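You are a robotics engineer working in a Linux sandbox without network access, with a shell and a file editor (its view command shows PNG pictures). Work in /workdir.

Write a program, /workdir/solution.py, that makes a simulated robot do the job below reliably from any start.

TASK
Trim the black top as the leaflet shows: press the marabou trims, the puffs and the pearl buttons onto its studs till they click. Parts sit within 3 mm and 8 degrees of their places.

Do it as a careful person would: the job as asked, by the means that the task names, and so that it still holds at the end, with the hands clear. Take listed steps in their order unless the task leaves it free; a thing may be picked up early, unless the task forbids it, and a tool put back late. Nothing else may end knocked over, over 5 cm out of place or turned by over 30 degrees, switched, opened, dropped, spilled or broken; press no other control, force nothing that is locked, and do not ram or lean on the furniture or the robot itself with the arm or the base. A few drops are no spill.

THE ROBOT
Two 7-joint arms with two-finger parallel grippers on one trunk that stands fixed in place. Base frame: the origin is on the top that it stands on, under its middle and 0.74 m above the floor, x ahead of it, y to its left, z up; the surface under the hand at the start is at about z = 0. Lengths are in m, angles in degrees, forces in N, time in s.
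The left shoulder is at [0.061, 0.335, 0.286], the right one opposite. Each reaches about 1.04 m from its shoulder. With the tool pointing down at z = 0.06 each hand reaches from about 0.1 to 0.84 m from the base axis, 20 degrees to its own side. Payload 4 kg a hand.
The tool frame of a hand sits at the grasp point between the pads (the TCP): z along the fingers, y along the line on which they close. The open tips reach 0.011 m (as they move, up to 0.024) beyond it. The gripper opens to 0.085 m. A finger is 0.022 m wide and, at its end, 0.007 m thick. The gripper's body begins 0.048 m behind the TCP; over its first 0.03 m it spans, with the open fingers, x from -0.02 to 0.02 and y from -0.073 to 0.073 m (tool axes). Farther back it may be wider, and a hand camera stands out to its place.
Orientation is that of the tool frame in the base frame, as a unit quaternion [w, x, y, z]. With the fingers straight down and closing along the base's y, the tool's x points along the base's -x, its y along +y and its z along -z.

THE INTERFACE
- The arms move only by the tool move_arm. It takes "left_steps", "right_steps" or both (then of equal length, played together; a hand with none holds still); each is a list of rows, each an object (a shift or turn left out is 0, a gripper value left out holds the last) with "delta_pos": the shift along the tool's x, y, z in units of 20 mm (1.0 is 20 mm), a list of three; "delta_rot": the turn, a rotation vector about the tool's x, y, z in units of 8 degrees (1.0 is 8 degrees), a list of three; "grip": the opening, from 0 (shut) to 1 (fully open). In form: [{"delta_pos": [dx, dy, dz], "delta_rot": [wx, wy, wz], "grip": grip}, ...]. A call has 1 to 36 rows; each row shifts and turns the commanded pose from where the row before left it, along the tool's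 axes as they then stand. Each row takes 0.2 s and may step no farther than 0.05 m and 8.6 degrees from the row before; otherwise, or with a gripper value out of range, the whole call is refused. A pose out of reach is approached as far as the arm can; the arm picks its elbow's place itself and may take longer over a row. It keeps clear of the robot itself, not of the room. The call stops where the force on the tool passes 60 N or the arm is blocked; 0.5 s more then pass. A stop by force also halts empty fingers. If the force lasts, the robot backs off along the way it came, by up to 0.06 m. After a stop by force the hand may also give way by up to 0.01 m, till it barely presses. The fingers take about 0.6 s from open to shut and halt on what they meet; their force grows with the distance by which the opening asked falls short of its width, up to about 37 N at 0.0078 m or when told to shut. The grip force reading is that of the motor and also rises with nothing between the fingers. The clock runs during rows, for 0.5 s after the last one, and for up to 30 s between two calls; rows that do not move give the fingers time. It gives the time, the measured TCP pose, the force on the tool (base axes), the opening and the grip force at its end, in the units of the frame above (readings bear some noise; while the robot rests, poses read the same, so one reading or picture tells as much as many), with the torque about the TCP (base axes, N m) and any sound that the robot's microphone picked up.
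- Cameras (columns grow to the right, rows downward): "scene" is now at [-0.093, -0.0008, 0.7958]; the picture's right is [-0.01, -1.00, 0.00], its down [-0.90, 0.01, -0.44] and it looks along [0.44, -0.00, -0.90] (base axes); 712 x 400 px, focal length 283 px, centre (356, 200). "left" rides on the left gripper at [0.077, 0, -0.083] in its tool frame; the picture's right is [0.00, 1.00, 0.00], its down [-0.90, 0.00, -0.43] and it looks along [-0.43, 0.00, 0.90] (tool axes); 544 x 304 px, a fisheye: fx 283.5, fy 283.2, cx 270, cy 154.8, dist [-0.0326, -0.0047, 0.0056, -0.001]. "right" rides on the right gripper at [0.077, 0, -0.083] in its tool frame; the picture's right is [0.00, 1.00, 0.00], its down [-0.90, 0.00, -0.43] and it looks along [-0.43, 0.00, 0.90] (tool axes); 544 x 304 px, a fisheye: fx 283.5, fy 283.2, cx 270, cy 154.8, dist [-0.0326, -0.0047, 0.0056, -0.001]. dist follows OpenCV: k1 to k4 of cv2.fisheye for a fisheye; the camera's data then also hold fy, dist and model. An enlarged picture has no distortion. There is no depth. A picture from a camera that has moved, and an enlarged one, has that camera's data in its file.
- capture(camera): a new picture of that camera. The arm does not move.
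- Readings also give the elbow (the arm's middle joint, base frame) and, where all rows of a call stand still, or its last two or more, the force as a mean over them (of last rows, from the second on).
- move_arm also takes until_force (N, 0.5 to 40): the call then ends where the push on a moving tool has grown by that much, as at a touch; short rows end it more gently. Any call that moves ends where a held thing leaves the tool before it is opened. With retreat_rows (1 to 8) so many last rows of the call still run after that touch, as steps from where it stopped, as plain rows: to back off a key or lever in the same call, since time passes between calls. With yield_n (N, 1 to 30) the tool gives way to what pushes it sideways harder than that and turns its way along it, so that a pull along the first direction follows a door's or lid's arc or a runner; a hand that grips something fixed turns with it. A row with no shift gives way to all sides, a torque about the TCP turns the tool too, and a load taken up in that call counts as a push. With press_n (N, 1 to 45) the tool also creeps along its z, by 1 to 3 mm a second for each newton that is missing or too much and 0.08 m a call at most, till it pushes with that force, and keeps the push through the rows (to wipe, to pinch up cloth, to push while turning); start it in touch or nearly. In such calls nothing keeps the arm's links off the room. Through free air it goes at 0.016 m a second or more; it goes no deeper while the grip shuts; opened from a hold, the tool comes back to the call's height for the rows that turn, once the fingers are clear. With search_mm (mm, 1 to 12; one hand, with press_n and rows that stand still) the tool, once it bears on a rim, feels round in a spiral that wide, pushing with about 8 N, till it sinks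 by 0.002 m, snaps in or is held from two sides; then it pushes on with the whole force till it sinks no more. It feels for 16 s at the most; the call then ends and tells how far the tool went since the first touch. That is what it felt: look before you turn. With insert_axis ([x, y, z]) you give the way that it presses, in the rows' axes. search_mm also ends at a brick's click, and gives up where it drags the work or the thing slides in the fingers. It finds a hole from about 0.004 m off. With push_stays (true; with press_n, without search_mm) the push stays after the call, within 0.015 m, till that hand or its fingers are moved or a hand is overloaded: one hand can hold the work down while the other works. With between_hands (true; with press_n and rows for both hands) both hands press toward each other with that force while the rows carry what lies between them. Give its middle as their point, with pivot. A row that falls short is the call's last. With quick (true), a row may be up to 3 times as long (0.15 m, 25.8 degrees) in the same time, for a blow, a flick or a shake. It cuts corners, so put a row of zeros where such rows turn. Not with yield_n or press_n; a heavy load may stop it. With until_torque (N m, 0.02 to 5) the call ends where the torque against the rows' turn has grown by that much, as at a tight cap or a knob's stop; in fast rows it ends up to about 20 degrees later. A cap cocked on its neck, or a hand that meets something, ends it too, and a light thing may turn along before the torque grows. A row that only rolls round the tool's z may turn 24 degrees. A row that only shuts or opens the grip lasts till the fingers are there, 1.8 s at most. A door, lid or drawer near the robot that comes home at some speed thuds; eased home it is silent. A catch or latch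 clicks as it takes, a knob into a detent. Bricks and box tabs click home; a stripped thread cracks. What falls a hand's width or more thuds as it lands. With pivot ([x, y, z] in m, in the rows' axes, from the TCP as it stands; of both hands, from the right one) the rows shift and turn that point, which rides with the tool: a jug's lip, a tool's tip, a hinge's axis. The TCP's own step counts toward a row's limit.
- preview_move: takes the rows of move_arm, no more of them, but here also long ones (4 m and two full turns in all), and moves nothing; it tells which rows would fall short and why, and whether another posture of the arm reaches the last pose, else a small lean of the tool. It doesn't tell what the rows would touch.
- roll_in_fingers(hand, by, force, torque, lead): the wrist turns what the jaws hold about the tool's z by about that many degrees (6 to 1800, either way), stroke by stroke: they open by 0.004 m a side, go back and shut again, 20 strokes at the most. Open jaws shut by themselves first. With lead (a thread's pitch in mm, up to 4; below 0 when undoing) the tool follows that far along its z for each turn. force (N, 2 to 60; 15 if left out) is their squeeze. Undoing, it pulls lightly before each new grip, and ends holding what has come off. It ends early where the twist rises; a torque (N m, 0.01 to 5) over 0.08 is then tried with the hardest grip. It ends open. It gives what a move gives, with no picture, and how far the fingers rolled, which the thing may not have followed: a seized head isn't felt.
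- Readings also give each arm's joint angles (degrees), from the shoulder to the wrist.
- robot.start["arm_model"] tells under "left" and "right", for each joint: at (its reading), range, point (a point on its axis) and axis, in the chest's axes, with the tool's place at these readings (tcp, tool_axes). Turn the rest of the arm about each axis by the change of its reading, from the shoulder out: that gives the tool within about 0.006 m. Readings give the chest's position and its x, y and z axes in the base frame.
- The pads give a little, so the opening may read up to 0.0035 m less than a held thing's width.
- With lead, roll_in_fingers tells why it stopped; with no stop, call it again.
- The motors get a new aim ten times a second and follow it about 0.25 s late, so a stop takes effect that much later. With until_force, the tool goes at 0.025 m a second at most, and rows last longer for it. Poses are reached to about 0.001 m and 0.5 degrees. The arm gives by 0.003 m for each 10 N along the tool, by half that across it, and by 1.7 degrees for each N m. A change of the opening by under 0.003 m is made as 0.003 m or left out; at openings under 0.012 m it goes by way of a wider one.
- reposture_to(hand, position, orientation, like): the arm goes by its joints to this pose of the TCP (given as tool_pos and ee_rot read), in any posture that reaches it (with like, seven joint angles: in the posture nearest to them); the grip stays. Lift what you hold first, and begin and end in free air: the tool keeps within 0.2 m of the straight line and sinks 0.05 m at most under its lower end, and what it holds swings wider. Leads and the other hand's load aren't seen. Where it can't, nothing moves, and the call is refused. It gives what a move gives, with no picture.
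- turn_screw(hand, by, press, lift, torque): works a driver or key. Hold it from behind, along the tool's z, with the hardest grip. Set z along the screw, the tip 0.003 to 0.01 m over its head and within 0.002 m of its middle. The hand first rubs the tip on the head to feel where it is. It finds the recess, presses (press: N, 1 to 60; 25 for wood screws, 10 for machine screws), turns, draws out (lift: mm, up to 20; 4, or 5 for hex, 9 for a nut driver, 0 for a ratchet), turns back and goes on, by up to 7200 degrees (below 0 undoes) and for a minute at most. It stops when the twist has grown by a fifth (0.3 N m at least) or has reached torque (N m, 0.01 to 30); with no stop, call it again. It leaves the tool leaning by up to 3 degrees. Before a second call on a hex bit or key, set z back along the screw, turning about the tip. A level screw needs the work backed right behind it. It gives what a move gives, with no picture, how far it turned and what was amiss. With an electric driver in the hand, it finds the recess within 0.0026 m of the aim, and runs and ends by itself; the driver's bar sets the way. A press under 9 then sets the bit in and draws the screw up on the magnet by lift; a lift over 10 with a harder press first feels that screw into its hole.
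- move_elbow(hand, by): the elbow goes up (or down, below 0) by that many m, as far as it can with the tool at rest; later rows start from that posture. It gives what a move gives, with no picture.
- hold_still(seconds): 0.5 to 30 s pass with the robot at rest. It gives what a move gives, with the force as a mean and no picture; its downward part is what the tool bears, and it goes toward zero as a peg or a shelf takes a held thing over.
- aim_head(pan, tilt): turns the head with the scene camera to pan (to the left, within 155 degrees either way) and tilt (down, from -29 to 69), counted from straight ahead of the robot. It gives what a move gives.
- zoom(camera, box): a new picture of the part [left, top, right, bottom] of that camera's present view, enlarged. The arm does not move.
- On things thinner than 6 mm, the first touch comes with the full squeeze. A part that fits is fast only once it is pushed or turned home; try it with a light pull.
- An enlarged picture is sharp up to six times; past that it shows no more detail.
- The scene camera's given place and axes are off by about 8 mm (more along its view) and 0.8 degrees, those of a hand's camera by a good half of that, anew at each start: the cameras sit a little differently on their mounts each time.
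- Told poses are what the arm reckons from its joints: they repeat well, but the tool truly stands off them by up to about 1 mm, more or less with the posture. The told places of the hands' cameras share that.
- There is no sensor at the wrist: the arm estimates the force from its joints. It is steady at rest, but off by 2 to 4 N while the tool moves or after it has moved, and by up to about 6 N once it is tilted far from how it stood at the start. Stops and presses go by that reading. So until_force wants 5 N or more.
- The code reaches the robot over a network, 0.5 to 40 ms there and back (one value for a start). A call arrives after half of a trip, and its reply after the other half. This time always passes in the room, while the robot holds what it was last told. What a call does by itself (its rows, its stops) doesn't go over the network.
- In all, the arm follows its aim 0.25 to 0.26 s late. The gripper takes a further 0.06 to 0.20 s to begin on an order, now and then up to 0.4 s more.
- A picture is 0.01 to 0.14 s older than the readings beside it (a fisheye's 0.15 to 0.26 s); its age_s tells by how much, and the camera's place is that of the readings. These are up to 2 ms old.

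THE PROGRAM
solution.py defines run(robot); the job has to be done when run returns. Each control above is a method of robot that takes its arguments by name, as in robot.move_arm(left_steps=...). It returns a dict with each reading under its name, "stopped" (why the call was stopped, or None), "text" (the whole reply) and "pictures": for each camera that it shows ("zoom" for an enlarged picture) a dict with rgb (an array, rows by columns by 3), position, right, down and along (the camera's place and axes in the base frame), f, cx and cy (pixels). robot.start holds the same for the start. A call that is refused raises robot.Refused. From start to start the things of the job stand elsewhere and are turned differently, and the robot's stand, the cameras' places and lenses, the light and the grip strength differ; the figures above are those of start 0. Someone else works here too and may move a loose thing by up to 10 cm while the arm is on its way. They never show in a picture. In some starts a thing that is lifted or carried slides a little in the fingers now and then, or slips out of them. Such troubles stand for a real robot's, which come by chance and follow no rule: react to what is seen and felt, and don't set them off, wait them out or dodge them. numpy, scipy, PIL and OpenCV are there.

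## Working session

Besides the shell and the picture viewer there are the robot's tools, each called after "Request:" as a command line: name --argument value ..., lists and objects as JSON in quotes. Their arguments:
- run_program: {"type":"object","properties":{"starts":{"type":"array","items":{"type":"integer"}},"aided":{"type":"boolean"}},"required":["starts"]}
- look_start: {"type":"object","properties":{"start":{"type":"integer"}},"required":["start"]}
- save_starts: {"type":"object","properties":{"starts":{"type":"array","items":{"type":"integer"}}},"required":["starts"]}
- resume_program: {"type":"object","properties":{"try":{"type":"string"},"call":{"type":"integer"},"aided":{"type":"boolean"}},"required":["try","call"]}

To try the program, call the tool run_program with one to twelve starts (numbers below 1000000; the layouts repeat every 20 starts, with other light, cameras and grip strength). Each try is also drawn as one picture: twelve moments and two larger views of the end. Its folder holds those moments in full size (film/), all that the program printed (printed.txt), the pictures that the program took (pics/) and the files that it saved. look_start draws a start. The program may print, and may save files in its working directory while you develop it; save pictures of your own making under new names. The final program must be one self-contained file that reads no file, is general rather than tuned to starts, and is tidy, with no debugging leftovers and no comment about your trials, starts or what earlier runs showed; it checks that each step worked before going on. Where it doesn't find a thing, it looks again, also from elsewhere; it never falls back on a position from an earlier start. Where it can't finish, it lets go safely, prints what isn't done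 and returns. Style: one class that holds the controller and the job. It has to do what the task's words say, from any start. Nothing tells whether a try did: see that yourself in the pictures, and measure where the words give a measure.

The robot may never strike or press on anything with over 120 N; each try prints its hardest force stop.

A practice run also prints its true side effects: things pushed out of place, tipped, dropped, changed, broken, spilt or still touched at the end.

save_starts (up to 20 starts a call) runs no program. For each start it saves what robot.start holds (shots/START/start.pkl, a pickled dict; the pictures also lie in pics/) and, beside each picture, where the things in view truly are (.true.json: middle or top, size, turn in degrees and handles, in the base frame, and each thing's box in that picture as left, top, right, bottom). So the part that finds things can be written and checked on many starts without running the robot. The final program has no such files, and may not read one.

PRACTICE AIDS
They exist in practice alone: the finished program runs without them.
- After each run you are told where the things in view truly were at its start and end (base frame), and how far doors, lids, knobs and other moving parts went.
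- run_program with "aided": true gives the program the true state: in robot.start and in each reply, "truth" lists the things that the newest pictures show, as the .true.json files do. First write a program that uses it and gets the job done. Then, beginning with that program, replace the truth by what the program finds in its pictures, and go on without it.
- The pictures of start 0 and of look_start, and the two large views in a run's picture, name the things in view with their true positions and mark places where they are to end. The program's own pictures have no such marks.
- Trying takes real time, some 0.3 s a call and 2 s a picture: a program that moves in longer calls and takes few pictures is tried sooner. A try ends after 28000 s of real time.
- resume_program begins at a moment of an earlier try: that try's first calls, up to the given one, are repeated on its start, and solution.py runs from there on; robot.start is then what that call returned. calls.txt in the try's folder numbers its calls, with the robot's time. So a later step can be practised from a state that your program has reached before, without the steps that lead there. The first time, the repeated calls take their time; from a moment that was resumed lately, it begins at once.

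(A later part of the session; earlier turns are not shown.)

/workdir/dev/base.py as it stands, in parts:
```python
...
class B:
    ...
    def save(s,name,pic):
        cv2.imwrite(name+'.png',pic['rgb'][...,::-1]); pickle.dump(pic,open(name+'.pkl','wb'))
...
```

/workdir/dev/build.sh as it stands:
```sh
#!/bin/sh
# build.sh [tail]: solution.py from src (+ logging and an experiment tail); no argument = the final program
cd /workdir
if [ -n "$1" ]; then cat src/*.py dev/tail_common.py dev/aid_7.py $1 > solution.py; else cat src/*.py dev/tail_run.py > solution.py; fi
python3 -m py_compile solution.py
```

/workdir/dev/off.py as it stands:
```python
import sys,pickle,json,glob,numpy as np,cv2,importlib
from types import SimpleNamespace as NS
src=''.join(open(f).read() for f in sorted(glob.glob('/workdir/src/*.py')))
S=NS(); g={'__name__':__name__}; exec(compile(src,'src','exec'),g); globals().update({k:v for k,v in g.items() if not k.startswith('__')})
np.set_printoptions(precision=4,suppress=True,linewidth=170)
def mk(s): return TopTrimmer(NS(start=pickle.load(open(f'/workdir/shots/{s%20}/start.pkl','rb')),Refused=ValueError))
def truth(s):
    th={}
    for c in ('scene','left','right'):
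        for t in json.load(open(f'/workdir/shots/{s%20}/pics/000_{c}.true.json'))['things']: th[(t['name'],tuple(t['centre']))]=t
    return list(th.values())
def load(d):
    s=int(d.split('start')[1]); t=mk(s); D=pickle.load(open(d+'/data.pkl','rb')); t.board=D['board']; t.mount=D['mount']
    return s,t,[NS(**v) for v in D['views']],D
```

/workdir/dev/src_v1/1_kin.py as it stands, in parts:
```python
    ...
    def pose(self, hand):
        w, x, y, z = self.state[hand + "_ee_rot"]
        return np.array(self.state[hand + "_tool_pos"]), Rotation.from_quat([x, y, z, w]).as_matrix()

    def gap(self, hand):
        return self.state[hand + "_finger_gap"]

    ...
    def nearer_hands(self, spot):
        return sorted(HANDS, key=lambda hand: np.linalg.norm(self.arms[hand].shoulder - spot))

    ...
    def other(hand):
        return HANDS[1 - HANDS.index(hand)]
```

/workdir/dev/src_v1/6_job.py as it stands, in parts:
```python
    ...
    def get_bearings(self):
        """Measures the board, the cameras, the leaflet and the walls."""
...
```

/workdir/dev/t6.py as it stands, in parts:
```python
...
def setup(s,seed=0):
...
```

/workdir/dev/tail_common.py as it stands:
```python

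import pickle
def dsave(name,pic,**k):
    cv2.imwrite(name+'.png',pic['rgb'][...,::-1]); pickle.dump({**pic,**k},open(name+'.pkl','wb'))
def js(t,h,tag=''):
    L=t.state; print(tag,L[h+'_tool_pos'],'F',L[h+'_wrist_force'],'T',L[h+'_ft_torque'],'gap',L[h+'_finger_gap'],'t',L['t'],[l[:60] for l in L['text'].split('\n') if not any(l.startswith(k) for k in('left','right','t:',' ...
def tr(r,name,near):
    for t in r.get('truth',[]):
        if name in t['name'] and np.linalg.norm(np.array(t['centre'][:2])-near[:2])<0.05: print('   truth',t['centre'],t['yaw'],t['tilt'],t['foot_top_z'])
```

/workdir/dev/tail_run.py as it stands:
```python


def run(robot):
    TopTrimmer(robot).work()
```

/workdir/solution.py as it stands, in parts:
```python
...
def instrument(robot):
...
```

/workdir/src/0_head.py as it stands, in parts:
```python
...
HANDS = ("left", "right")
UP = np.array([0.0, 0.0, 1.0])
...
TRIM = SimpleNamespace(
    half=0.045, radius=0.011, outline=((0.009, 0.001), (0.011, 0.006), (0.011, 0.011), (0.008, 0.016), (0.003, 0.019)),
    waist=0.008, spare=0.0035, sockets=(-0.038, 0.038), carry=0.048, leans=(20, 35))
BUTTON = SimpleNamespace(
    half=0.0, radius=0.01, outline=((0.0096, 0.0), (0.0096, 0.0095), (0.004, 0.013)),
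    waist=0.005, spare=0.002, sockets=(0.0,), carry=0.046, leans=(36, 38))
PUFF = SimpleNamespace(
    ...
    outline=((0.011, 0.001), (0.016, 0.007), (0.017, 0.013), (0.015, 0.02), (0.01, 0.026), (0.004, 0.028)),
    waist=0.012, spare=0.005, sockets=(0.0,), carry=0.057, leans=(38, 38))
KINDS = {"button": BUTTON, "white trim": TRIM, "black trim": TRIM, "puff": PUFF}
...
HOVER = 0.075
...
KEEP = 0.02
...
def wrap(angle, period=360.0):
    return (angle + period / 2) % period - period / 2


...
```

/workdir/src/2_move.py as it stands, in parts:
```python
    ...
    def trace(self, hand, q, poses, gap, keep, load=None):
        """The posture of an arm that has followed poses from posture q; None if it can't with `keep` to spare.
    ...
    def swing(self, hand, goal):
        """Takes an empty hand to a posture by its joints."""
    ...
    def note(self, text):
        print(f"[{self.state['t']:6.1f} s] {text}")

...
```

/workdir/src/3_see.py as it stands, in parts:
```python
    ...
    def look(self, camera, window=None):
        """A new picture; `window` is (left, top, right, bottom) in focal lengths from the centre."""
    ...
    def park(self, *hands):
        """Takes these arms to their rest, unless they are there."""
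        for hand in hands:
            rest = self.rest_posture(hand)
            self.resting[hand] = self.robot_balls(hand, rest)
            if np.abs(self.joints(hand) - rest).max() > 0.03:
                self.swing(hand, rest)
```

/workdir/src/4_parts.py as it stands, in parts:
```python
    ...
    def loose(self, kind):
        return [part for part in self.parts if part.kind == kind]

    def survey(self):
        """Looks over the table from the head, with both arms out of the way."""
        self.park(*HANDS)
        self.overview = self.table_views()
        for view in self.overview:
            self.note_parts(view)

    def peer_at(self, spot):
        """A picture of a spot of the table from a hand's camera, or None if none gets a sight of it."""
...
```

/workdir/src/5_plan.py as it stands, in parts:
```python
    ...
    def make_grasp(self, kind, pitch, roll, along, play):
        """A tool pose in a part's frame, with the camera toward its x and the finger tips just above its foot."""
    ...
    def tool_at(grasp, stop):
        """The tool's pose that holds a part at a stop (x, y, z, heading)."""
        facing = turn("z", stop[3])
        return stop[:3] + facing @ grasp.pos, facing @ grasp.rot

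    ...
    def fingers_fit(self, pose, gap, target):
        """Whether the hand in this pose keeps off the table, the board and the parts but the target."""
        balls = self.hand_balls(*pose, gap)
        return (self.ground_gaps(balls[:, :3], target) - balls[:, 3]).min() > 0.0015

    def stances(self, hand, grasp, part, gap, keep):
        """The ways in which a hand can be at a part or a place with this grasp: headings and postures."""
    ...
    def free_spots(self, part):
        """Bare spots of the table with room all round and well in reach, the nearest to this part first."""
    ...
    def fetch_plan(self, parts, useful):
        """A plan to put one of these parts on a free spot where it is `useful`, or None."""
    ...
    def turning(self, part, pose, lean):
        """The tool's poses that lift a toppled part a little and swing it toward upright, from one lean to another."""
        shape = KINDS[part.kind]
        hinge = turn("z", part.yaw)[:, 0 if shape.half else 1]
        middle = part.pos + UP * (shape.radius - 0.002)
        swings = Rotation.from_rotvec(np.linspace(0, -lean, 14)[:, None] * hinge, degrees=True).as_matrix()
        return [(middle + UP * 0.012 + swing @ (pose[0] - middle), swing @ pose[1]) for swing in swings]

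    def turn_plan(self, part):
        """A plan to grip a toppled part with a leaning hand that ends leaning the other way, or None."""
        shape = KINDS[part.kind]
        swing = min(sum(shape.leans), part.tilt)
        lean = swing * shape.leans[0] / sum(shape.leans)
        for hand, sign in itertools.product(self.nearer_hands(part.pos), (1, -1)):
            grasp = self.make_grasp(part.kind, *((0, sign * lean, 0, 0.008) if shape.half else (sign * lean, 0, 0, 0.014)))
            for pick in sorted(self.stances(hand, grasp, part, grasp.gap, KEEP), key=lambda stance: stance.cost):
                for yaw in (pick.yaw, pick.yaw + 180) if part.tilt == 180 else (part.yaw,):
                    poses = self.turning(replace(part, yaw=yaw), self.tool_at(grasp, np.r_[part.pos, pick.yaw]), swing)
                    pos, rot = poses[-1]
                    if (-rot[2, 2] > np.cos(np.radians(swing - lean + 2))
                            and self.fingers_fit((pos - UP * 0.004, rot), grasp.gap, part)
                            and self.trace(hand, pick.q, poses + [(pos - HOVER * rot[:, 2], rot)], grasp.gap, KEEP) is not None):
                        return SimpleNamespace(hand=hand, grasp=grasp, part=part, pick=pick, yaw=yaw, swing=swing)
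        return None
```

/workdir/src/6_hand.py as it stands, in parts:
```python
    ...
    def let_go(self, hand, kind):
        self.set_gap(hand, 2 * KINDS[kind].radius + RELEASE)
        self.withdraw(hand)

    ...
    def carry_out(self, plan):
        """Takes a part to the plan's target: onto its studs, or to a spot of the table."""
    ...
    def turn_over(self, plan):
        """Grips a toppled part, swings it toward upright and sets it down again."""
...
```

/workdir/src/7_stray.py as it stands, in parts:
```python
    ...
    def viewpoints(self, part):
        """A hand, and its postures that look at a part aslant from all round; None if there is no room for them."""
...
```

```bash
cd /workdir; for s in 3 9 11 14; do echo "## $s"; grep -vE "fitted|====|^ +File|^    [a-z]|\^\^" runs/020_start$s/printed.txt | cut -c1-190 | tail -32; done
```

```text
## 3
no fetch puff
no fetch button
[  78.4 s] plan: #15 white trim [0.4167 0.3309 0.    ] yaw 92 tilt 0.0 -> [ 0.3868 -0.4794  0.    ] spot right [0. 0.] along 0.042 keep 0.02
      #16 truth u trim [0.416, 0.33, 0.01] in tool [-43.  -1.  17.] yaw -89.0 tilt 0 z [0.0, 0.019]
      #16 truth u puff [0.473, 0.277, 0.014] in tool [ 11. -57.  13.] yaw -137.0 tilt 0 z [0.0, 0.028]
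[ 101.9 s] ends [-1.4  nan]
[ 118.6 s] touch [0.8 0.1 6.5] F [-1.0, 0.7, 2.1]
[ 119.9 s] touch [0.6 0.2 6.5] F [-0.3, 2.3, 1.8]
[ 133.0 s] PICS white trim #17-18 est [ 0.3868 -0.4794  0.    ] yaw 137 true [0.387, -0.479, 0.01] yaw -43.0 tilt 0 z [0.0, 0.019]
[ 133.0 s] turn: #19 white trim [ 0.3868 -0.4794  0.    ] yaw 137 tilt 120 swing 55 right [  0. -20.]
[ 145.3 s] touch [ 0.3 -0.2  1.9] F [-1.2, 0.0, 1.7]
[ 152.3 s] touch [ 0.   0.2 12.1] F [-1.3, 2.8, 2.5]
[ 153.3 s] touch [-0.1  0.1 12.1] F [-0.9, 2.5, 1.8]
[ 168.5 s] PICS white trim #20-21 est [ 0.3857 -0.4803  0.    ] yaw 136 true [0.385, -0.481, 0.012] yaw -44.0 tilt 54 z [-0.002, 0.027]
[ 168.5 s] turn: #22 white trim [ 0.385 -0.481  0.   ] yaw 136 tilt 120 swing 55 right [  0. -20.]
[ 181.0 s] touch [0.3 0.6 1.9] F [-2.0, 0.8, 2.9]
[ 182.3 s] touch [0.5 0.2 1.9] F [-1.9, 1.5, 1.5]
[ 188.9 s] touch [-0.4 -0.1  7.6] F [0.0, 0.4, 3.8]
[ 190.0 s] touch [-0.4 -0.2  7.6] F [0.7, 0.1, 3.4]
[ 205.2 s] PICS white trim #23-24 est [ 0.3838 -0.4807  0.    ] yaw 135 true [0.389, -0.477, 0.011] yaw -45.0 tilt 90 z [0.0, 0.022]
[ 205.2 s] turn: #25 white trim [ 0.389 -0.477  0.   ] yaw 135 tilt 120 swing 55 right [  0. -20.]
[ 223.5 s] touch [-0.1  0.1  8.8] F [-0.1, 2.2, 3.6]
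[ 224.6 s] touch [-0.2  0.   8.8] F [-0.3, 2.1, 3.1]
Traceback (most recent call last):
ValueError: min() iterable argument is empty

## 9
[ 154.6 s] plan: #24 black trim [ 0.586  -0.3183  0.    ] yaw 21 tilt 0.0 -> [ 0.3265 -0.4805  0.    ] spot right [0. 0.] along 0.000 keep 0.02
      #25 truth u trim [0.586, -0.318, 0.01] in tool [-2.  1. 18.] yaw -160.0 tilt 0 z [0.0, 0.019]
[ 166.8 s] ends [-0.6 -1. ]
[ 177.8 s] touch [0.6 0.9 2.5] F [-1.2, 0.3, 2.7]
[ 178.8 s] touch [ 0.6 -0.4  2.3] F [-1.5, -1.3, 2.5]
[ 180.2 s] touch [0.2 0.3 1.9] F [-0.9, 0.0, 2.5]
[ 181.2 s] touch [0.4 0.2 2. ] F [0.1, -1.5, 1.7]
[ 195.0 s] PICS black trim #26-27 est [ 0.3265 -0.4805  0.    ] yaw -24 true [0.325, -0.481, 0.01] yaw 156.0 tilt 0 z [0.0, 0.019]
[ 195.0 s] turn: #28 black trim [ 0.3265 -0.4805  0.    ] yaw -24 tilt 120 swing 55 right [ 0. 20.]
[ 206.9 s] touch [-0.3 -0.4  2. ] F [0.0, -1.8, 3.1]
[ 208.2 s] touch [-0.6 -0.8  2.1] F [-0.3, -2.2, 3.8]
[ 214.4 s] touch [ 0.2  1.4 10.7] F [-2.0, -1.8, 4.0]
[ 215.4 s] touch [ 0.3  1.4 10.7] F [-1.4, -2.2, 2.7]
[ 233.2 s] PICS black trim #29-30 est [ 0.3267 -0.4818  0.    ] yaw -24 true [0.325, -0.481, 0.012] yaw 156.0 tilt 54 z [-0.002, 0.027]
[ 233.2 s] turn: #31 black trim [ 0.325 -0.481  0.   ] yaw -24 tilt 120 swing 55 right [ 0. 20.]
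[ 245.3 s] touch [-0.4 -0.5  1.9] F [-0.6, -2.3, 2.0]
[ 246.7 s] touch [ 0.  -0.1  1.9] F [-1.8, -2.1, 2.2]
[ 253.0 s] touch [0.1 0.  7.5] F [-0.8, -1.1, 2.4]
[ 254.1 s] touch [0.3 0.1 7.5] F [-1.1, -1.6, 2.3]
[ 272.0 s] PICS black trim #32-33 est [ 0.3251 -0.4795  0.    ] yaw -23 true [0.324, -0.484, 0.011] yaw 157.0 tilt 90 z [0.0, 0.022]
[ 272.0 s] turn: #34 black trim [ 0.324 -0.484  0.   ] yaw -23 tilt 120 swing 55 right [ 0. 20.]
[ 284.1 s] touch [ 0.4 -0.7  1.8] F [-1.2, -2.9, 3.1]
[ 285.3 s] touch [ 0.3 -0.6  1.8] F [0.1, -1.2, 2.4]
[ 291.9 s] touch [0.1 0.7 8.2] F [1.1, -2.5, 3.2]
[ 293.0 s] touch [0.1 0.8 8.2] F [0.8, -3.0, 3.7]
[ 311.3 s] PICS black trim #35-36 est [ 0.3257 -0.4833  0.    ] yaw -24 true [0.325, -0.481, 0.01] yaw 156.0 tilt 135 z [-0.004, 0.025]
[ 311.3 s] turn: #37 black trim [ 0.325 -0.481  0.   ] yaw -24 tilt 120 swing 55 right [ 0. 20.]
[ 329.3 s] touch [ 0.   0.2 11.6] F [-1.4, 0.0, 2.4]
[ 330.4 s] touch [ 0.1  0.3 11.6] F [-1.2, -0.4, 1.1]
Traceback (most recent call last):
ValueError: min() iterable argument is empty

## 11
no fetch puff
no fetch button
[  77.9 s] plan: #15 white trim [0.4116 0.3024 0.    ] yaw 23 tilt 0.0 -> [0.4468 0.3206 0.    ] spot left [0. 0.] along 0.025 keep 0.02
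      #16 truth u trim [0.41, 0.301, 0.01] in tool [-26.  -0.  17.] yaw -157.0 tilt 0 z [0.0, 0.019]
[  93.0 s] ends [ 1. nan]
[ 102.6 s] touch [ 0.  -0.5  0.9] F [-1.1, -0.8, 1.5]
[ 118.1 s] PICS white trim #17-18 est [0.4468 0.3206 0.    ] yaw -22 true [0.446, 0.321, 0.01] yaw 158.0 tilt 0 z [0.0, 0.019]
[ 118.1 s] turn: #19 white trim [0.4468 0.3206 0.    ] yaw -22 tilt 120 swing 55 left [ 0. 20.]
[ 130.3 s] touch [ 0.3 -0.1  2.2] F [-1.6, 0.0, 2.1]
[ 131.7 s] touch [ 0.2 -0.3  2.2] F [-1.4, -0.4, 2.0]
[ 138.0 s] touch [-0.2  0.3  9.9] F [-1.8, 0.1, 1.8]
[ 139.0 s] touch [-0.1  0.3  9.9] F [-1.8, 0.0, 1.7]
[ 155.5 s] PICS white trim #20-21 est [0.4483 0.3204 0.    ] yaw -22 true [0.447, 0.321, 0.012] yaw 158.0 tilt 54 z [-0.002, 0.027]
[ 155.5 s] turn: #22 white trim [0.447 0.321 0.   ] yaw -22 tilt 120 swing 55 left [ 0. 20.]
[ 167.7 s] touch [ 0.5 -0.2  2.2] F [-0.2, 0.3, 1.5]
[ 169.0 s] touch [ 0.4 -0.5  2.2] F [-0.7, 0.4, 0.8]
[ 175.6 s] touch [-1.   0.1  8.3] F [-1.0, 0.1, 1.7]
[ 176.7 s] touch [-0.9  0.3  8.3] F [-0.7, 0.1, 1.6]
[ 193.1 s] PICS white trim #23-24 est [0.4477 0.3215 0.    ] yaw -21 true [0.447, 0.322, 0.011] yaw 159.0 tilt 90 z [0.0, 0.022]
[ 193.1 s] turn: #25 white trim [0.447 0.322 0.   ] yaw -21 tilt 120 swing 55 left [ 0. 20.]
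[ 205.6 s] touch [-0.2 -0.3  1.9] F [-0.7, 0.7, 2.2]
[ 213.3 s] touch [-0.4  0.   9.6] F [-1.0, 0.9, 3.3]
[ 214.3 s] touch [-0.4  0.2  9.6] F [-0.8, 1.1, 2.9]
[ 231.0 s] PICS white trim #26-27 est [0.449  0.3234 0.    ] yaw -22 true [0.448, 0.326, 0.01] yaw 158.0 tilt 135 z [-0.004, 0.025]
[ 231.0 s] turn: #28 white trim [0.448 0.326 0.   ] yaw -22 tilt 120 swing 55 left [ 0. 20.]
[ 242.8 s] touch [0.2 0.  2.2] F [-0.8, 0.1, 1.0]
[ 250.1 s] touch [ 0.   0.1 11.9] F [-1.4, -0.4, 3.1]
[ 251.1 s] touch [ 0.2  0.4 11.9] F [-1.1, -0.1, 2.8]
Traceback (most recent call last):
ValueError: min() iterable argument is empty

## 14
[ 260.1 s] touch [-0.2  0.1 11.3] F [-1.7, -1.5, 1.6]
[ 261.2 s] touch [-0.1  0.2 11.3] F [-1.8, -1.4, 1.4]
[ 283.1 s] PICS white trim #29-30 est [0.4362 0.4068 0.    ] yaw -34 true [0.433, 0.402, 0.01] yaw -34.0 tilt 135 z [-0.004, 0.025]
[ 283.1 s] turn: #31 white trim [0.433 0.402 0.   ] yaw -34 tilt 120 swing 55 left [ 0. 20.]
[ 299.9 s] touch [ 0.3  0.1 11.3] F [-0.6, -4.1, 1.6]
[ 301.1 s] touch [ 0.3  0.2 11.3] F [-0.6, -3.6, 1.0]
[ 322.3 s] PICS white trim #32-33 est [0.4327 0.4021 0.    ] yaw -34 true [0.433, 0.401, 0.01] yaw -34.0 tilt 180 z [0.0, 0.019]
[ 322.3 s] turn: #34 white trim [0.433 0.401 0.   ] yaw -34 tilt 120 swing 55 left [ 0. 20.]
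[ 339.4 s] touch [-0.2 -0.1 11.1] F [-0.9, -2.5, 1.0]
[ 340.5 s] touch [-0.2  0.  11.1] F [-0.7, -2.6, 0.6]
[ 362.6 s] PICS white trim #35-36 est [0.4328 0.4013 0.    ] yaw -33 true [0.428, 0.395, 0.01] yaw -33.0 tilt 180 z [0.0, 0.019]
[ 379.6 s] PICS black trim #37-38 est [ 0.3983 -0.262   0.    ] yaw 175 true [0.399, -0.261, 0.01] yaw -5.0 tilt 0 z [0.0, 0.019]
[ 379.6 s] turn: #39 black trim [ 0.3983 -0.262   0.    ] yaw 175 tilt 120 swing 55 right [  0. -20.]
[ 398.2 s] touch [-1.  -0.5 12.2] F [-1.1, 2.4, 2.0]
[ 399.3 s] touch [-1.  -0.5 11.9] F [-0.5, 3.1, 0.2]
[ 415.3 s] PICS black trim #40-41 est [ 0.3994 -0.262   0.    ] yaw 175 true [0.397, -0.288, 0.01] yaw -6.0 tilt 180 z [0.0, 0.019]
[ 415.3 s] turn: #42 black trim [ 0.397 -0.288  0.   ] yaw 175 tilt 120 swing 55 right [  0. -20.]
[ 427.4 s] touch [0.1 0.5 2. ] F [-1.8, -1.5, 4.0]
[ 428.7 s] touch [ 0.4 -0.2  2.1] F [0.4, 0.3, 1.7]
[ 435.9 s] touch [-0.9 -0.1 11.9] F [0.3, 2.0, 2.4]
[ 436.9 s] touch [-0.8 -0.3 11.9] F [-0.1, 2.5, 2.3]
[ 452.4 s] PICS black trim #43-44 est [ 0.397  -0.2871  0.    ] yaw 174 true [0.397, -0.282, 0.01] yaw -6.0 tilt 180 z [0.0, 0.019]
[ 452.4 s] turn: #45 black trim [ 0.397 -0.282  0.   ] yaw 174 tilt 120 swing 55 right [  0. -20.]
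[ 470.8 s] touch [ 0.1 -0.3 11.7] F [1.2, 3.3, 1.0]
[ 471.8 s] touch [ 0.1 -0.5 11.7] F [0.5, 2.2, 1.5]
[ 487.2 s] PICS black trim #46-47 est [ 0.3971 -0.2805  0.    ] yaw 173 true [0.398, -0.275, 0.01] yaw -7.0 tilt 180 z [0.0, 0.019]
[ 487.2 s] turn: #48 black trim [ 0.398 -0.275  0.   ] yaw 173 tilt 120 swing 55 right [  0. -20.]
[ 505.9 s] touch [ 0.  -1.  11.2] F [0.3, 2.3, 2.8]
[ 507.0 s] touch [ 0.1 -1.  11.3] F [1.1, 3.1, 2.4]
Traceback (most recent call last):
ValueError: min() iterable argument is empty
```

```bash
cd /workdir
cd dev; cat > t16.py <<'EOF'
from t6 import *
for s in (3,11):
  t=setup(s)
  for kind in ('puff','button'):
    p=t.loose(kind)[0]; t.parts.remove(p); sp=t.free_spots(p); print(s,kind,len(sp))
    for x in sp[::3]:
        q=replace(p,pos=x,tilt=120)
        print(x[:2],'vp',bool(t.viewpoints(q)),[int(bool(t.turn_plan(replace(q,yaw=y)))) for y in range(0,360,45)])
    break
EOF
python3 t16.py
```

```text
3 puff 12
[0.346 0.32 ] vp False [0, 0, 0, 0, 0, 0, 0, 0]
[0.266 0.52 ] vp False [0, 0, 0, 0, 0, 0, 0, 0]
[0.386 0.52 ] vp False [0, 0, 0, 0, 0, 0, 0, 0]
[ 0.306 -0.48 ] vp True [0, 1, 0, 0, 0, 1, 0, 0]
11 puff 29
[0.406 0.36 ] vp True [0, 0, 0, 0, 0, 0, 0, 0]
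[0.486 0.36 ] vp True [0, 1, 0, 0, 0, 1, 0, 0]
[0.366 0.48 ] vp False [0, 0, 0, 0, 0, 0, 0, 0]
[0.486 0.44 ] vp True [0, 0, 0, 0, 0, 0, 0, 0]
[0.366 0.52 ] vp False [0, 0, 0, 0, 0, 0, 0, 0]
[0.486 0.52 ] vp False [0, 0, 0, 0, 0, 0, 0, 0]
[ 0.446 -0.28 ] vp True [0, 0, 1, 1, 0, 0, 1, 1]
[ 0.366 -0.36 ] vp True [0, 0, 1, 0, 0, 0, 1, 0]
[ 0.326 -0.44 ] vp True [0, 1, 1, 0, 0, 1, 1, 0]
[ 0.446 -0.48 ] vp True [0, 1, 1, 0, 0, 1, 1, 0]
```

```bash
cd /workdir; python3 - <<'EOF'
def sub(f,a,b):
    s=open(f).read(); assert s.count(a)==1,(f,a,s.count(a)); open(f,'w').write(s.replace(a,b))
h='src/0_head.py'
sub(h,'leans=(20, 35))','leans=((22, 22),))')
sub(h,'leans=(36, 38))','leans=((40, 40), (30, 50), (50, 30), (20, 60)))')
sub(h,'leans=(38, 38))','leans=((45, 45), (35, 55), (55, 35), (25, 65), (38, 38)))')
s=open('src/5_plan.py').read(); i=s.index('    def turn_plan(')
s=s[:i]+'''    def turn_plan(self, part):
        """A plan to grip a toppled part with a leaning hand that ends leaning the other way, or None."""
        shape = KINDS[part.kind]
        for (lean, counter), hand, sign in itertools.product(shape.leans, self.nearer_hands(part.pos), (1, -1)):
            grasp = self.make_grasp(part.kind, *((0, sign * lean, 0, 0.008) if shape.half else (sign * lean, 0, 0, 0.014)))
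            for pick in sorted(self.stances(hand, grasp, part, grasp.gap, KEEP), key=lambda stance: stance.cost):
                for yaw in (pick.yaw, pick.yaw + 180) if part.tilt == 180 else (part.yaw,):
                    start = self.tool_at(grasp, np.r_[part.pos, pick.yaw])
                    poses = self.turning(replace(part, yaw=yaw), start, lean + counter)
                    pos, rot = poses[-1]
                    if (-rot[2, 2] > np.cos(np.radians(counter + 2))
                            and self.fingers_fit((pos - UP * 0.002, rot), grasp.gap, part)
                            and self.trace(hand, pick.q, poses + [(pos - HOVER * rot[:, 2], rot)], grasp.gap, KEEP) is not None):
                        return SimpleNamespace(hand=hand, grasp=grasp, part=part, pick=pick, yaw=yaw, swing=lean + counter)
        return None
'''
open('src/5_plan.py','w').write(s)
EOF
cd dev; time python3 t16.py
```

```text
3 puff 12
[0.346 0.32 ] vp False [0, 0, 1, 0, 0, 0, 0, 0]
[0.266 0.52 ] vp False [0, 0, 0, 0, 0, 0, 0, 0]
[0.386 0.52 ] vp False [0, 0, 0, 0, 0, 0, 0, 0]
[ 0.306 -0.48 ] vp True [0, 1, 0, 0, 0, 1, 0, 0]
11 puff 29
[0.406 0.36 ] vp True [0, 0, 0, 0, 0, 0, 0, 0]
[0.486 0.36 ] vp True [0, 1, 1, 0, 0, 1, 0, 0]
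[0.366 0.48 ] vp False [0, 0, 0, 0, 0, 0, 0, 0]
[0.486 0.44 ] vp True [0, 0, 0, 0, 0, 0, 0, 0]
[0.366 0.52 ] vp False [0, 0, 0, 0, 0, 0, 0, 0]
[0.486 0.52 ] vp False [0, 0, 0, 0, 0, 0, 0, 0]
[ 0.446 -0.28 ] vp True [0, 0, 1, 1, 0, 0, 1, 1]
[ 0.366 -0.36 ] vp True [0, 0, 1, 0, 0, 0, 1, 0]
[ 0.326 -0.44 ] vp True [0, 1, 1, 0, 0, 1, 1, 0]
[ 0.446 -0.48 ] vp True [0, 1, 1, 0, 0, 1, 1, 0]
real	0m7.135s
user	0m7.277s
sys	0m0.044s
```

```bash
cd /workdir; cat > dev/aid_9.py <<'EOF'
# turning experiment
def run(robot):
    t=instrument(robot)
    try:
        t.get_bearings(); t.survey(); t.before=t.overview
        for kind,up in (('puff',None),('button',None),('white trim',22),('black trim',26)):
            try: cycle(t,kind,up)
            except (RuntimeError,robot.Refused) as e:
                print('STOP',e)
                for h in HANDS:
                    if t.gap(h)<.036 and t.pose(h)[0][2]<.1: t.let_go(h,'puff')
                t.astray=False; t.survey()
    except Exception: print(traceback.format_exc())
    t.save()
def pics(t,part):
    vp=t.viewpoints(part); n=len(t.log); T=[]
    if vp:
        hand,qs=vp; t.park(t.other(hand)); w=.4 if KINDS[part.kind].half else .22
        for q in qs: t.swing(hand,q); t.look(hand,(-w,-w,w,w)); T+=t.last['truth']
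    T=[x for x in T if part.kind[-4:] in x['name']]
    if not T:
        t.peer_at(part.pos); T=[x for x in t.last['truth'] if part.kind[-4:] in x['name']]
    x=min(T,key=lambda x:np.linalg.norm(np.array(x['centre'])-part.pos))
    t.note(f"PICS {part.kind} #{n}-{len(t.log)-1} est {part.pos} yaw {part.yaw:.0f} true {x['centre']} yaw {x['yaw']} tilt {x['tilt']} z {x['foot_top_z']}")
    part.pos=np.r_[x['centre'][:2],0]
    return x
def cycle(t,kind,up):
    trim=KINDS[kind].half
    if trim: TRIM.leans=((20,35),)
    def dirs(p): return [y for y in ((p.yaw,) if trim else range(0,360,30)) if t.turn_plan(replace(p,tilt=120,yaw=y)) and t.turn_plan(replace(p,tilt=120,yaw=y+180))]
    good=lambda p: t.viewpoints(p) and dirs(p)
    def ok(p):
        o=t.parts; t.parts=[x for x in o if x is not p]; r=good(p); t.parts=o; return r
    c=[p for p in t.loose(kind) if ok(p)]
    if not c:
        P=t.fetch_plan(t.loose(kind),good)
        if not P: print('no fetch',kind); return
        t.carry_out(P); c=[t.parts[-1]]
    part=c[0]; yaw=ok(part)[0]; x=pics(t,part); t.dropped.add(kind)
    for phase in (0,1):
        if phase: yaw+=180; print('--- back')
        if phase and trim: TRIM.leans=((up,up),)
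        for k in range(8 if phase and trim else 4):
            part.tilt=120; part.yaw=yaw if not trim else yaw+wrap(part.yaw-yaw,180)
            P=t.turn_plan(part)
            if not P: print('no turn plan'); return
            t.turn_over(P); part=t.parts[-1]
            x=pics(t,part)
            if x['tilt']<5 if phase else x['tilt']>170: break
EOF
sh dev/build.sh dev/aid_9.py
```

```text
(no output)
```

Request:
run_program --starts '[3,9,11,14]' --aided true

```text
start 3: the program ran to its end; ended at 485 s after 233 calls; force stops 0; side effects: none; picture: runs/021_start3/film.png
truly, at the start (base frame, m): marabou trim middle [0.331, 0.443, 0.01], turned 166.0 degrees; marabou trim middle [0.416, 0.33, 0.01], turned -89.0 degrees; marabou trim middle [0.049, 0.205, 0.01], turned -31.0 degrees; marabou trim middle [0.167, -0.313, 0.01], turned 48.0 degrees; marabou trim middle [0.346, -0.343, 0.01], turned -99.0 degrees; marabou trim middle [0.549, -0.355, 0.01], turned -59.0 degrees; marabou puff middle [0.217, 0.302, 0.014], turned -25.0 degrees; marabou puff middle [0.473, 0.277, 0.014], turned -137.0 degrees; pearl button middle [0.297, -0.358, 0.007], turned -170.0 degrees; pearl button middle [0.451, -0.343, 0.007], turned -84.0 degrees; pearl button middle [0.218, -0.418, 0.007], turned -49.0 degrees; trimming leaflet middle [0.539, 0.004, 0.133], turned -91.0 degrees
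truly, at the end (base frame, m): marabou trim middle [0.331, 0.443, 0.01], turned 166.0 degrees; marabou trim middle [0.416, 0.33, 0.01], turned -89.0 degrees; marabou trim middle [0.049, 0.205, 0.01], turned -31.0 degrees; marabou trim middle [0.167, -0.313, 0.01], turned 48.0 degrees; marabou trim middle [0.346, -0.343, 0.01], turned -99.0 degrees; marabou trim middle [0.549, -0.355, 0.01], turned -59.0 degrees; marabou puff middle [0.217, 0.302, 0.014], turned -25.0 degrees; marabou puff middle [0.381, -0.443, 0.014], turned 75.0 degrees; pearl button middle [0.297, -0.358, 0.007], turned -170.0 degrees; pearl button middle [0.303, -0.48, 0.01], turned -60.0 degrees; pearl button middle [0.218, -0.418, 0.007], turned -49.0 degrees
ion failed) !_map1.empty() in function 'remap'


=====================================================================================================================================================================================================================================================================================================================================================================================================================================================================================================================================================================================================================================================================================================================================================================================================================================================================================================================================================================================================================================================================================================================================================================================================================================================================================================================================================================================================================================================================================================================================================================================================================================================================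=============================================================================================================================================================================================================================================================================================================================================================================================================================================================================================================================================================================================================================================================================================================================================================================================================================================================================

start 9: the program ran to its end; ended at 1025 s after 553 calls; force stops 0; side effects: none; picture: runs/021_start9/film.png
truly, at the start (base frame, m): marabou trim middle [0.533, 0.338, 0.01], turned -84.0 degrees; marabou trim middle [0.178, 0.391, 0.01], turned -94.0 degrees; marabou trim middle [0.166, 0.18, 0.01], turned 57.0 degrees; marabou trim middle [0.371, -0.335, 0.01], turned 107.0 degrees; marabou trim middle [0.557, -0.495, 0.01], turned -79.0 degrees; marabou trim middle [0.586, -0.318, 0.01], turned -160.0 degrees; marabou puff middle [0.429, 0.445, 0.014], turned 170.0 degrees; marabou puff middle [0.347, 0.297, 0.014], turned 6.0 degrees; pearl button middle [0.493, -0.321, 0.007], turned -126.0 degrees; pearl button middle [0.523, -0.39, 0.007], turned 59.0 degrees; pearl button middle [0.455, -0.453, 0.007], turned -66.0 degrees; trimming leaflet middle [0.644, 0.0, 0.133], turned -90.0 degrees
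truly, at the end (base frame, m): 
))
ValueError: min() iterable argument is empty

===========================================================================================================================================================================================================================================================================================================================================================================================================================================================================================================================================================================================================================================================================================================================================================================================================================================================================================================================================================================================================================================================================================================================================================================================================================================================================================================================================================================================================================================================================================================================================================================================================================================================================================================================================================================================================================================================================================================================================================================================================================================================================================================================================================================================================================================================================================================================================================================================================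=======================================================================================================================================

start 11: the program ran to its end; ended at 669 s after 334 calls; force stops 0; side effects: none; picture: runs/021_start11/film.png
truly, at the start (base frame, m): marabou trim middle [0.202, 0.428, 0.01], turned 2.0 degrees; marabou trim middle [0.405, 0.44, 0.01], turned 45.0 degrees; marabou trim middle [0.41, 0.301, 0.01], turned -157.0 degrees; marabou trim middle [0.416, -0.403, 0.01], turned 66.0 degrees; marabou trim middle [0.291, -0.337, 0.01], turned -88.0 degrees; marabou trim middle [0.627, -0.249, 0.01], turned 169.0 degrees; marabou puff middle [0.292, 0.247, 0.014], turned -57.0 degrees; marabou puff middle [0.155, 0.266, 0.014], turned 31.0 degrees; pearl button middle [0.572, -0.355, 0.007], turned 118.0 degrees; pearl button middle [0.511, -0.279, 0.007], turned 101.0 degrees; pearl button middle [0.595, -0.298, 0.007], turned -117.0 degrees; trimming leaflet middle [0.639, 0.0, 0.133], turned -91.0 degrees
truly, at the end (base frame, m): marabou trim middle [0.48, -0.442, 0.01], turned 1.0 degrees; marabou trim middle [0.405, 0.44, 0.01], turned 45.0 degrees; marabou trim middle [0.41, 0.301, 0.01], turned -157.0 degrees; marabou trim middle [0.416, -0.403, 0.01], turned 66.0 degrees; marabou trim middle [0.291, -0.337, 0.01], turned -88.0 degrees; marabou trim middle [0.627, -0.249, 0.01], turned 169.0 degrees; marabou puff middle [0.292, 0.247, 0.014], turned -57.0 degrees; marabou puff middle [0.208, 0.244, 0.014], turned 30.0 degrees; pearl button middle [0.572, -0.355, 0.007], turned 118.0 degrees; pearl button middle [0.511, -0.279, 0.007], turned 101.0 degrees; pearl button middle [0.595, -0.298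, 0.007], turned -117.0 degrees; trimming leaflet middle [0.639, 0.0, 0.133], turned -91.0 degrees
ion failed) !_map1.empty() in function 'remap'


============================================================================================================================================================================================================================================================================================================================================================================================================================================================================================================================================================================================================================================================================================================================================================================================================================================================================================================================================================================================================================================================================================================================================================================================================================================================================================================================================================================================================================================================================================================================================================================================================================================================================================================================================================================================================================================================================================================================================================================================================================================================================================================================================================================================================================================================================================================================================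======================================================================================================================================================================================================

start 14: the program ran to its end; ended at 607 s after 307 calls; force stops 0; side effects: none; picture: runs/021_start14/film.png
truly, at the start (base frame, m): marabou trim middle [0.238, 0.47, 0.01], turned 112.0 degrees; marabou trim middle [0.339, 0.368, 0.01], turned -81.0 degrees; marabou trim middle [0.36, 0.504, 0.01], turned 10.0 degrees; marabou trim middle [0.4, -0.185, 0.01], turned 175.0 degrees; marabou trim middle [0.399, -0.261, 0.01], turned -5.0 degrees; marabou trim middle [0.44, -0.395, 0.01], turned 82.0 degrees; marabou puff middle [0.173, 0.339, 0.014], turned 81.0 degrees; marabou puff middle [0.558, 0.315, 0.014], turned -166.0 degrees; pearl button middle [0.541, -0.257, 0.007], turned -45.0 degrees; pearl button middle [0.255, -0.317, 0.007], turned -20.0 degrees; pearl button middle [0.156, -0.296, 0.007], turned 52.0 degrees; trimming leaflet middle [0.595, 0.032, 0.133], turned -90.0 degrees
truly, at the end (base frame, m): marabou trim middle [0.237, 0.469, 0.01], turned 112.0 degrees; marabou trim middle [0.339, 0.368, 0.01], turned -81.0 degrees; marabou trim middle [0.36, 0.504, 0.01], turned 10.0 degrees; marabou trim middle [0.4, -0.185, 0.01], turned 175.0 degrees; marabou trim middle [0.396, -0.307, 0.01], turned -4.0 degrees; marabou trim middle [0.44, -0.395, 0.01], turned 82.0 degrees; marabou puff middle [0.173, 0.339, 0.014], turned 81.0 degrees; marabou puff middle [0.482, 0.3, 0.014], turned -166.0 degrees; pearl button middle [0.405, -0.343, 0.007], turned -40.0 degrees; pearl button middle [0.255, -0.317, 0.007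], turned -20.0 degrees; pearl button middle [0.156, -0.296, 0.007], turned 52.0 degrees; trimming leaflet middle [0.595, 0.032, 0.133], turned -90.0 degrees
1] yaw -4.0 tilt 180 z [0.0, 0.019]
no turn plan
=================================================================================================================================================================================================================================================================================================================================================================================================================================================================================================================================================================================================================================================================================================================================================================================================================================================================================================================================================================================================================================================================================================================================================================================================================================================================================================================================================================================================================================================================================================================================================================================================================================================================================================================================================================================================================================================================================================================================================================================================================================================================================================================================================================================================================================================================================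=================================================================================================================================================================================================================================================================
```

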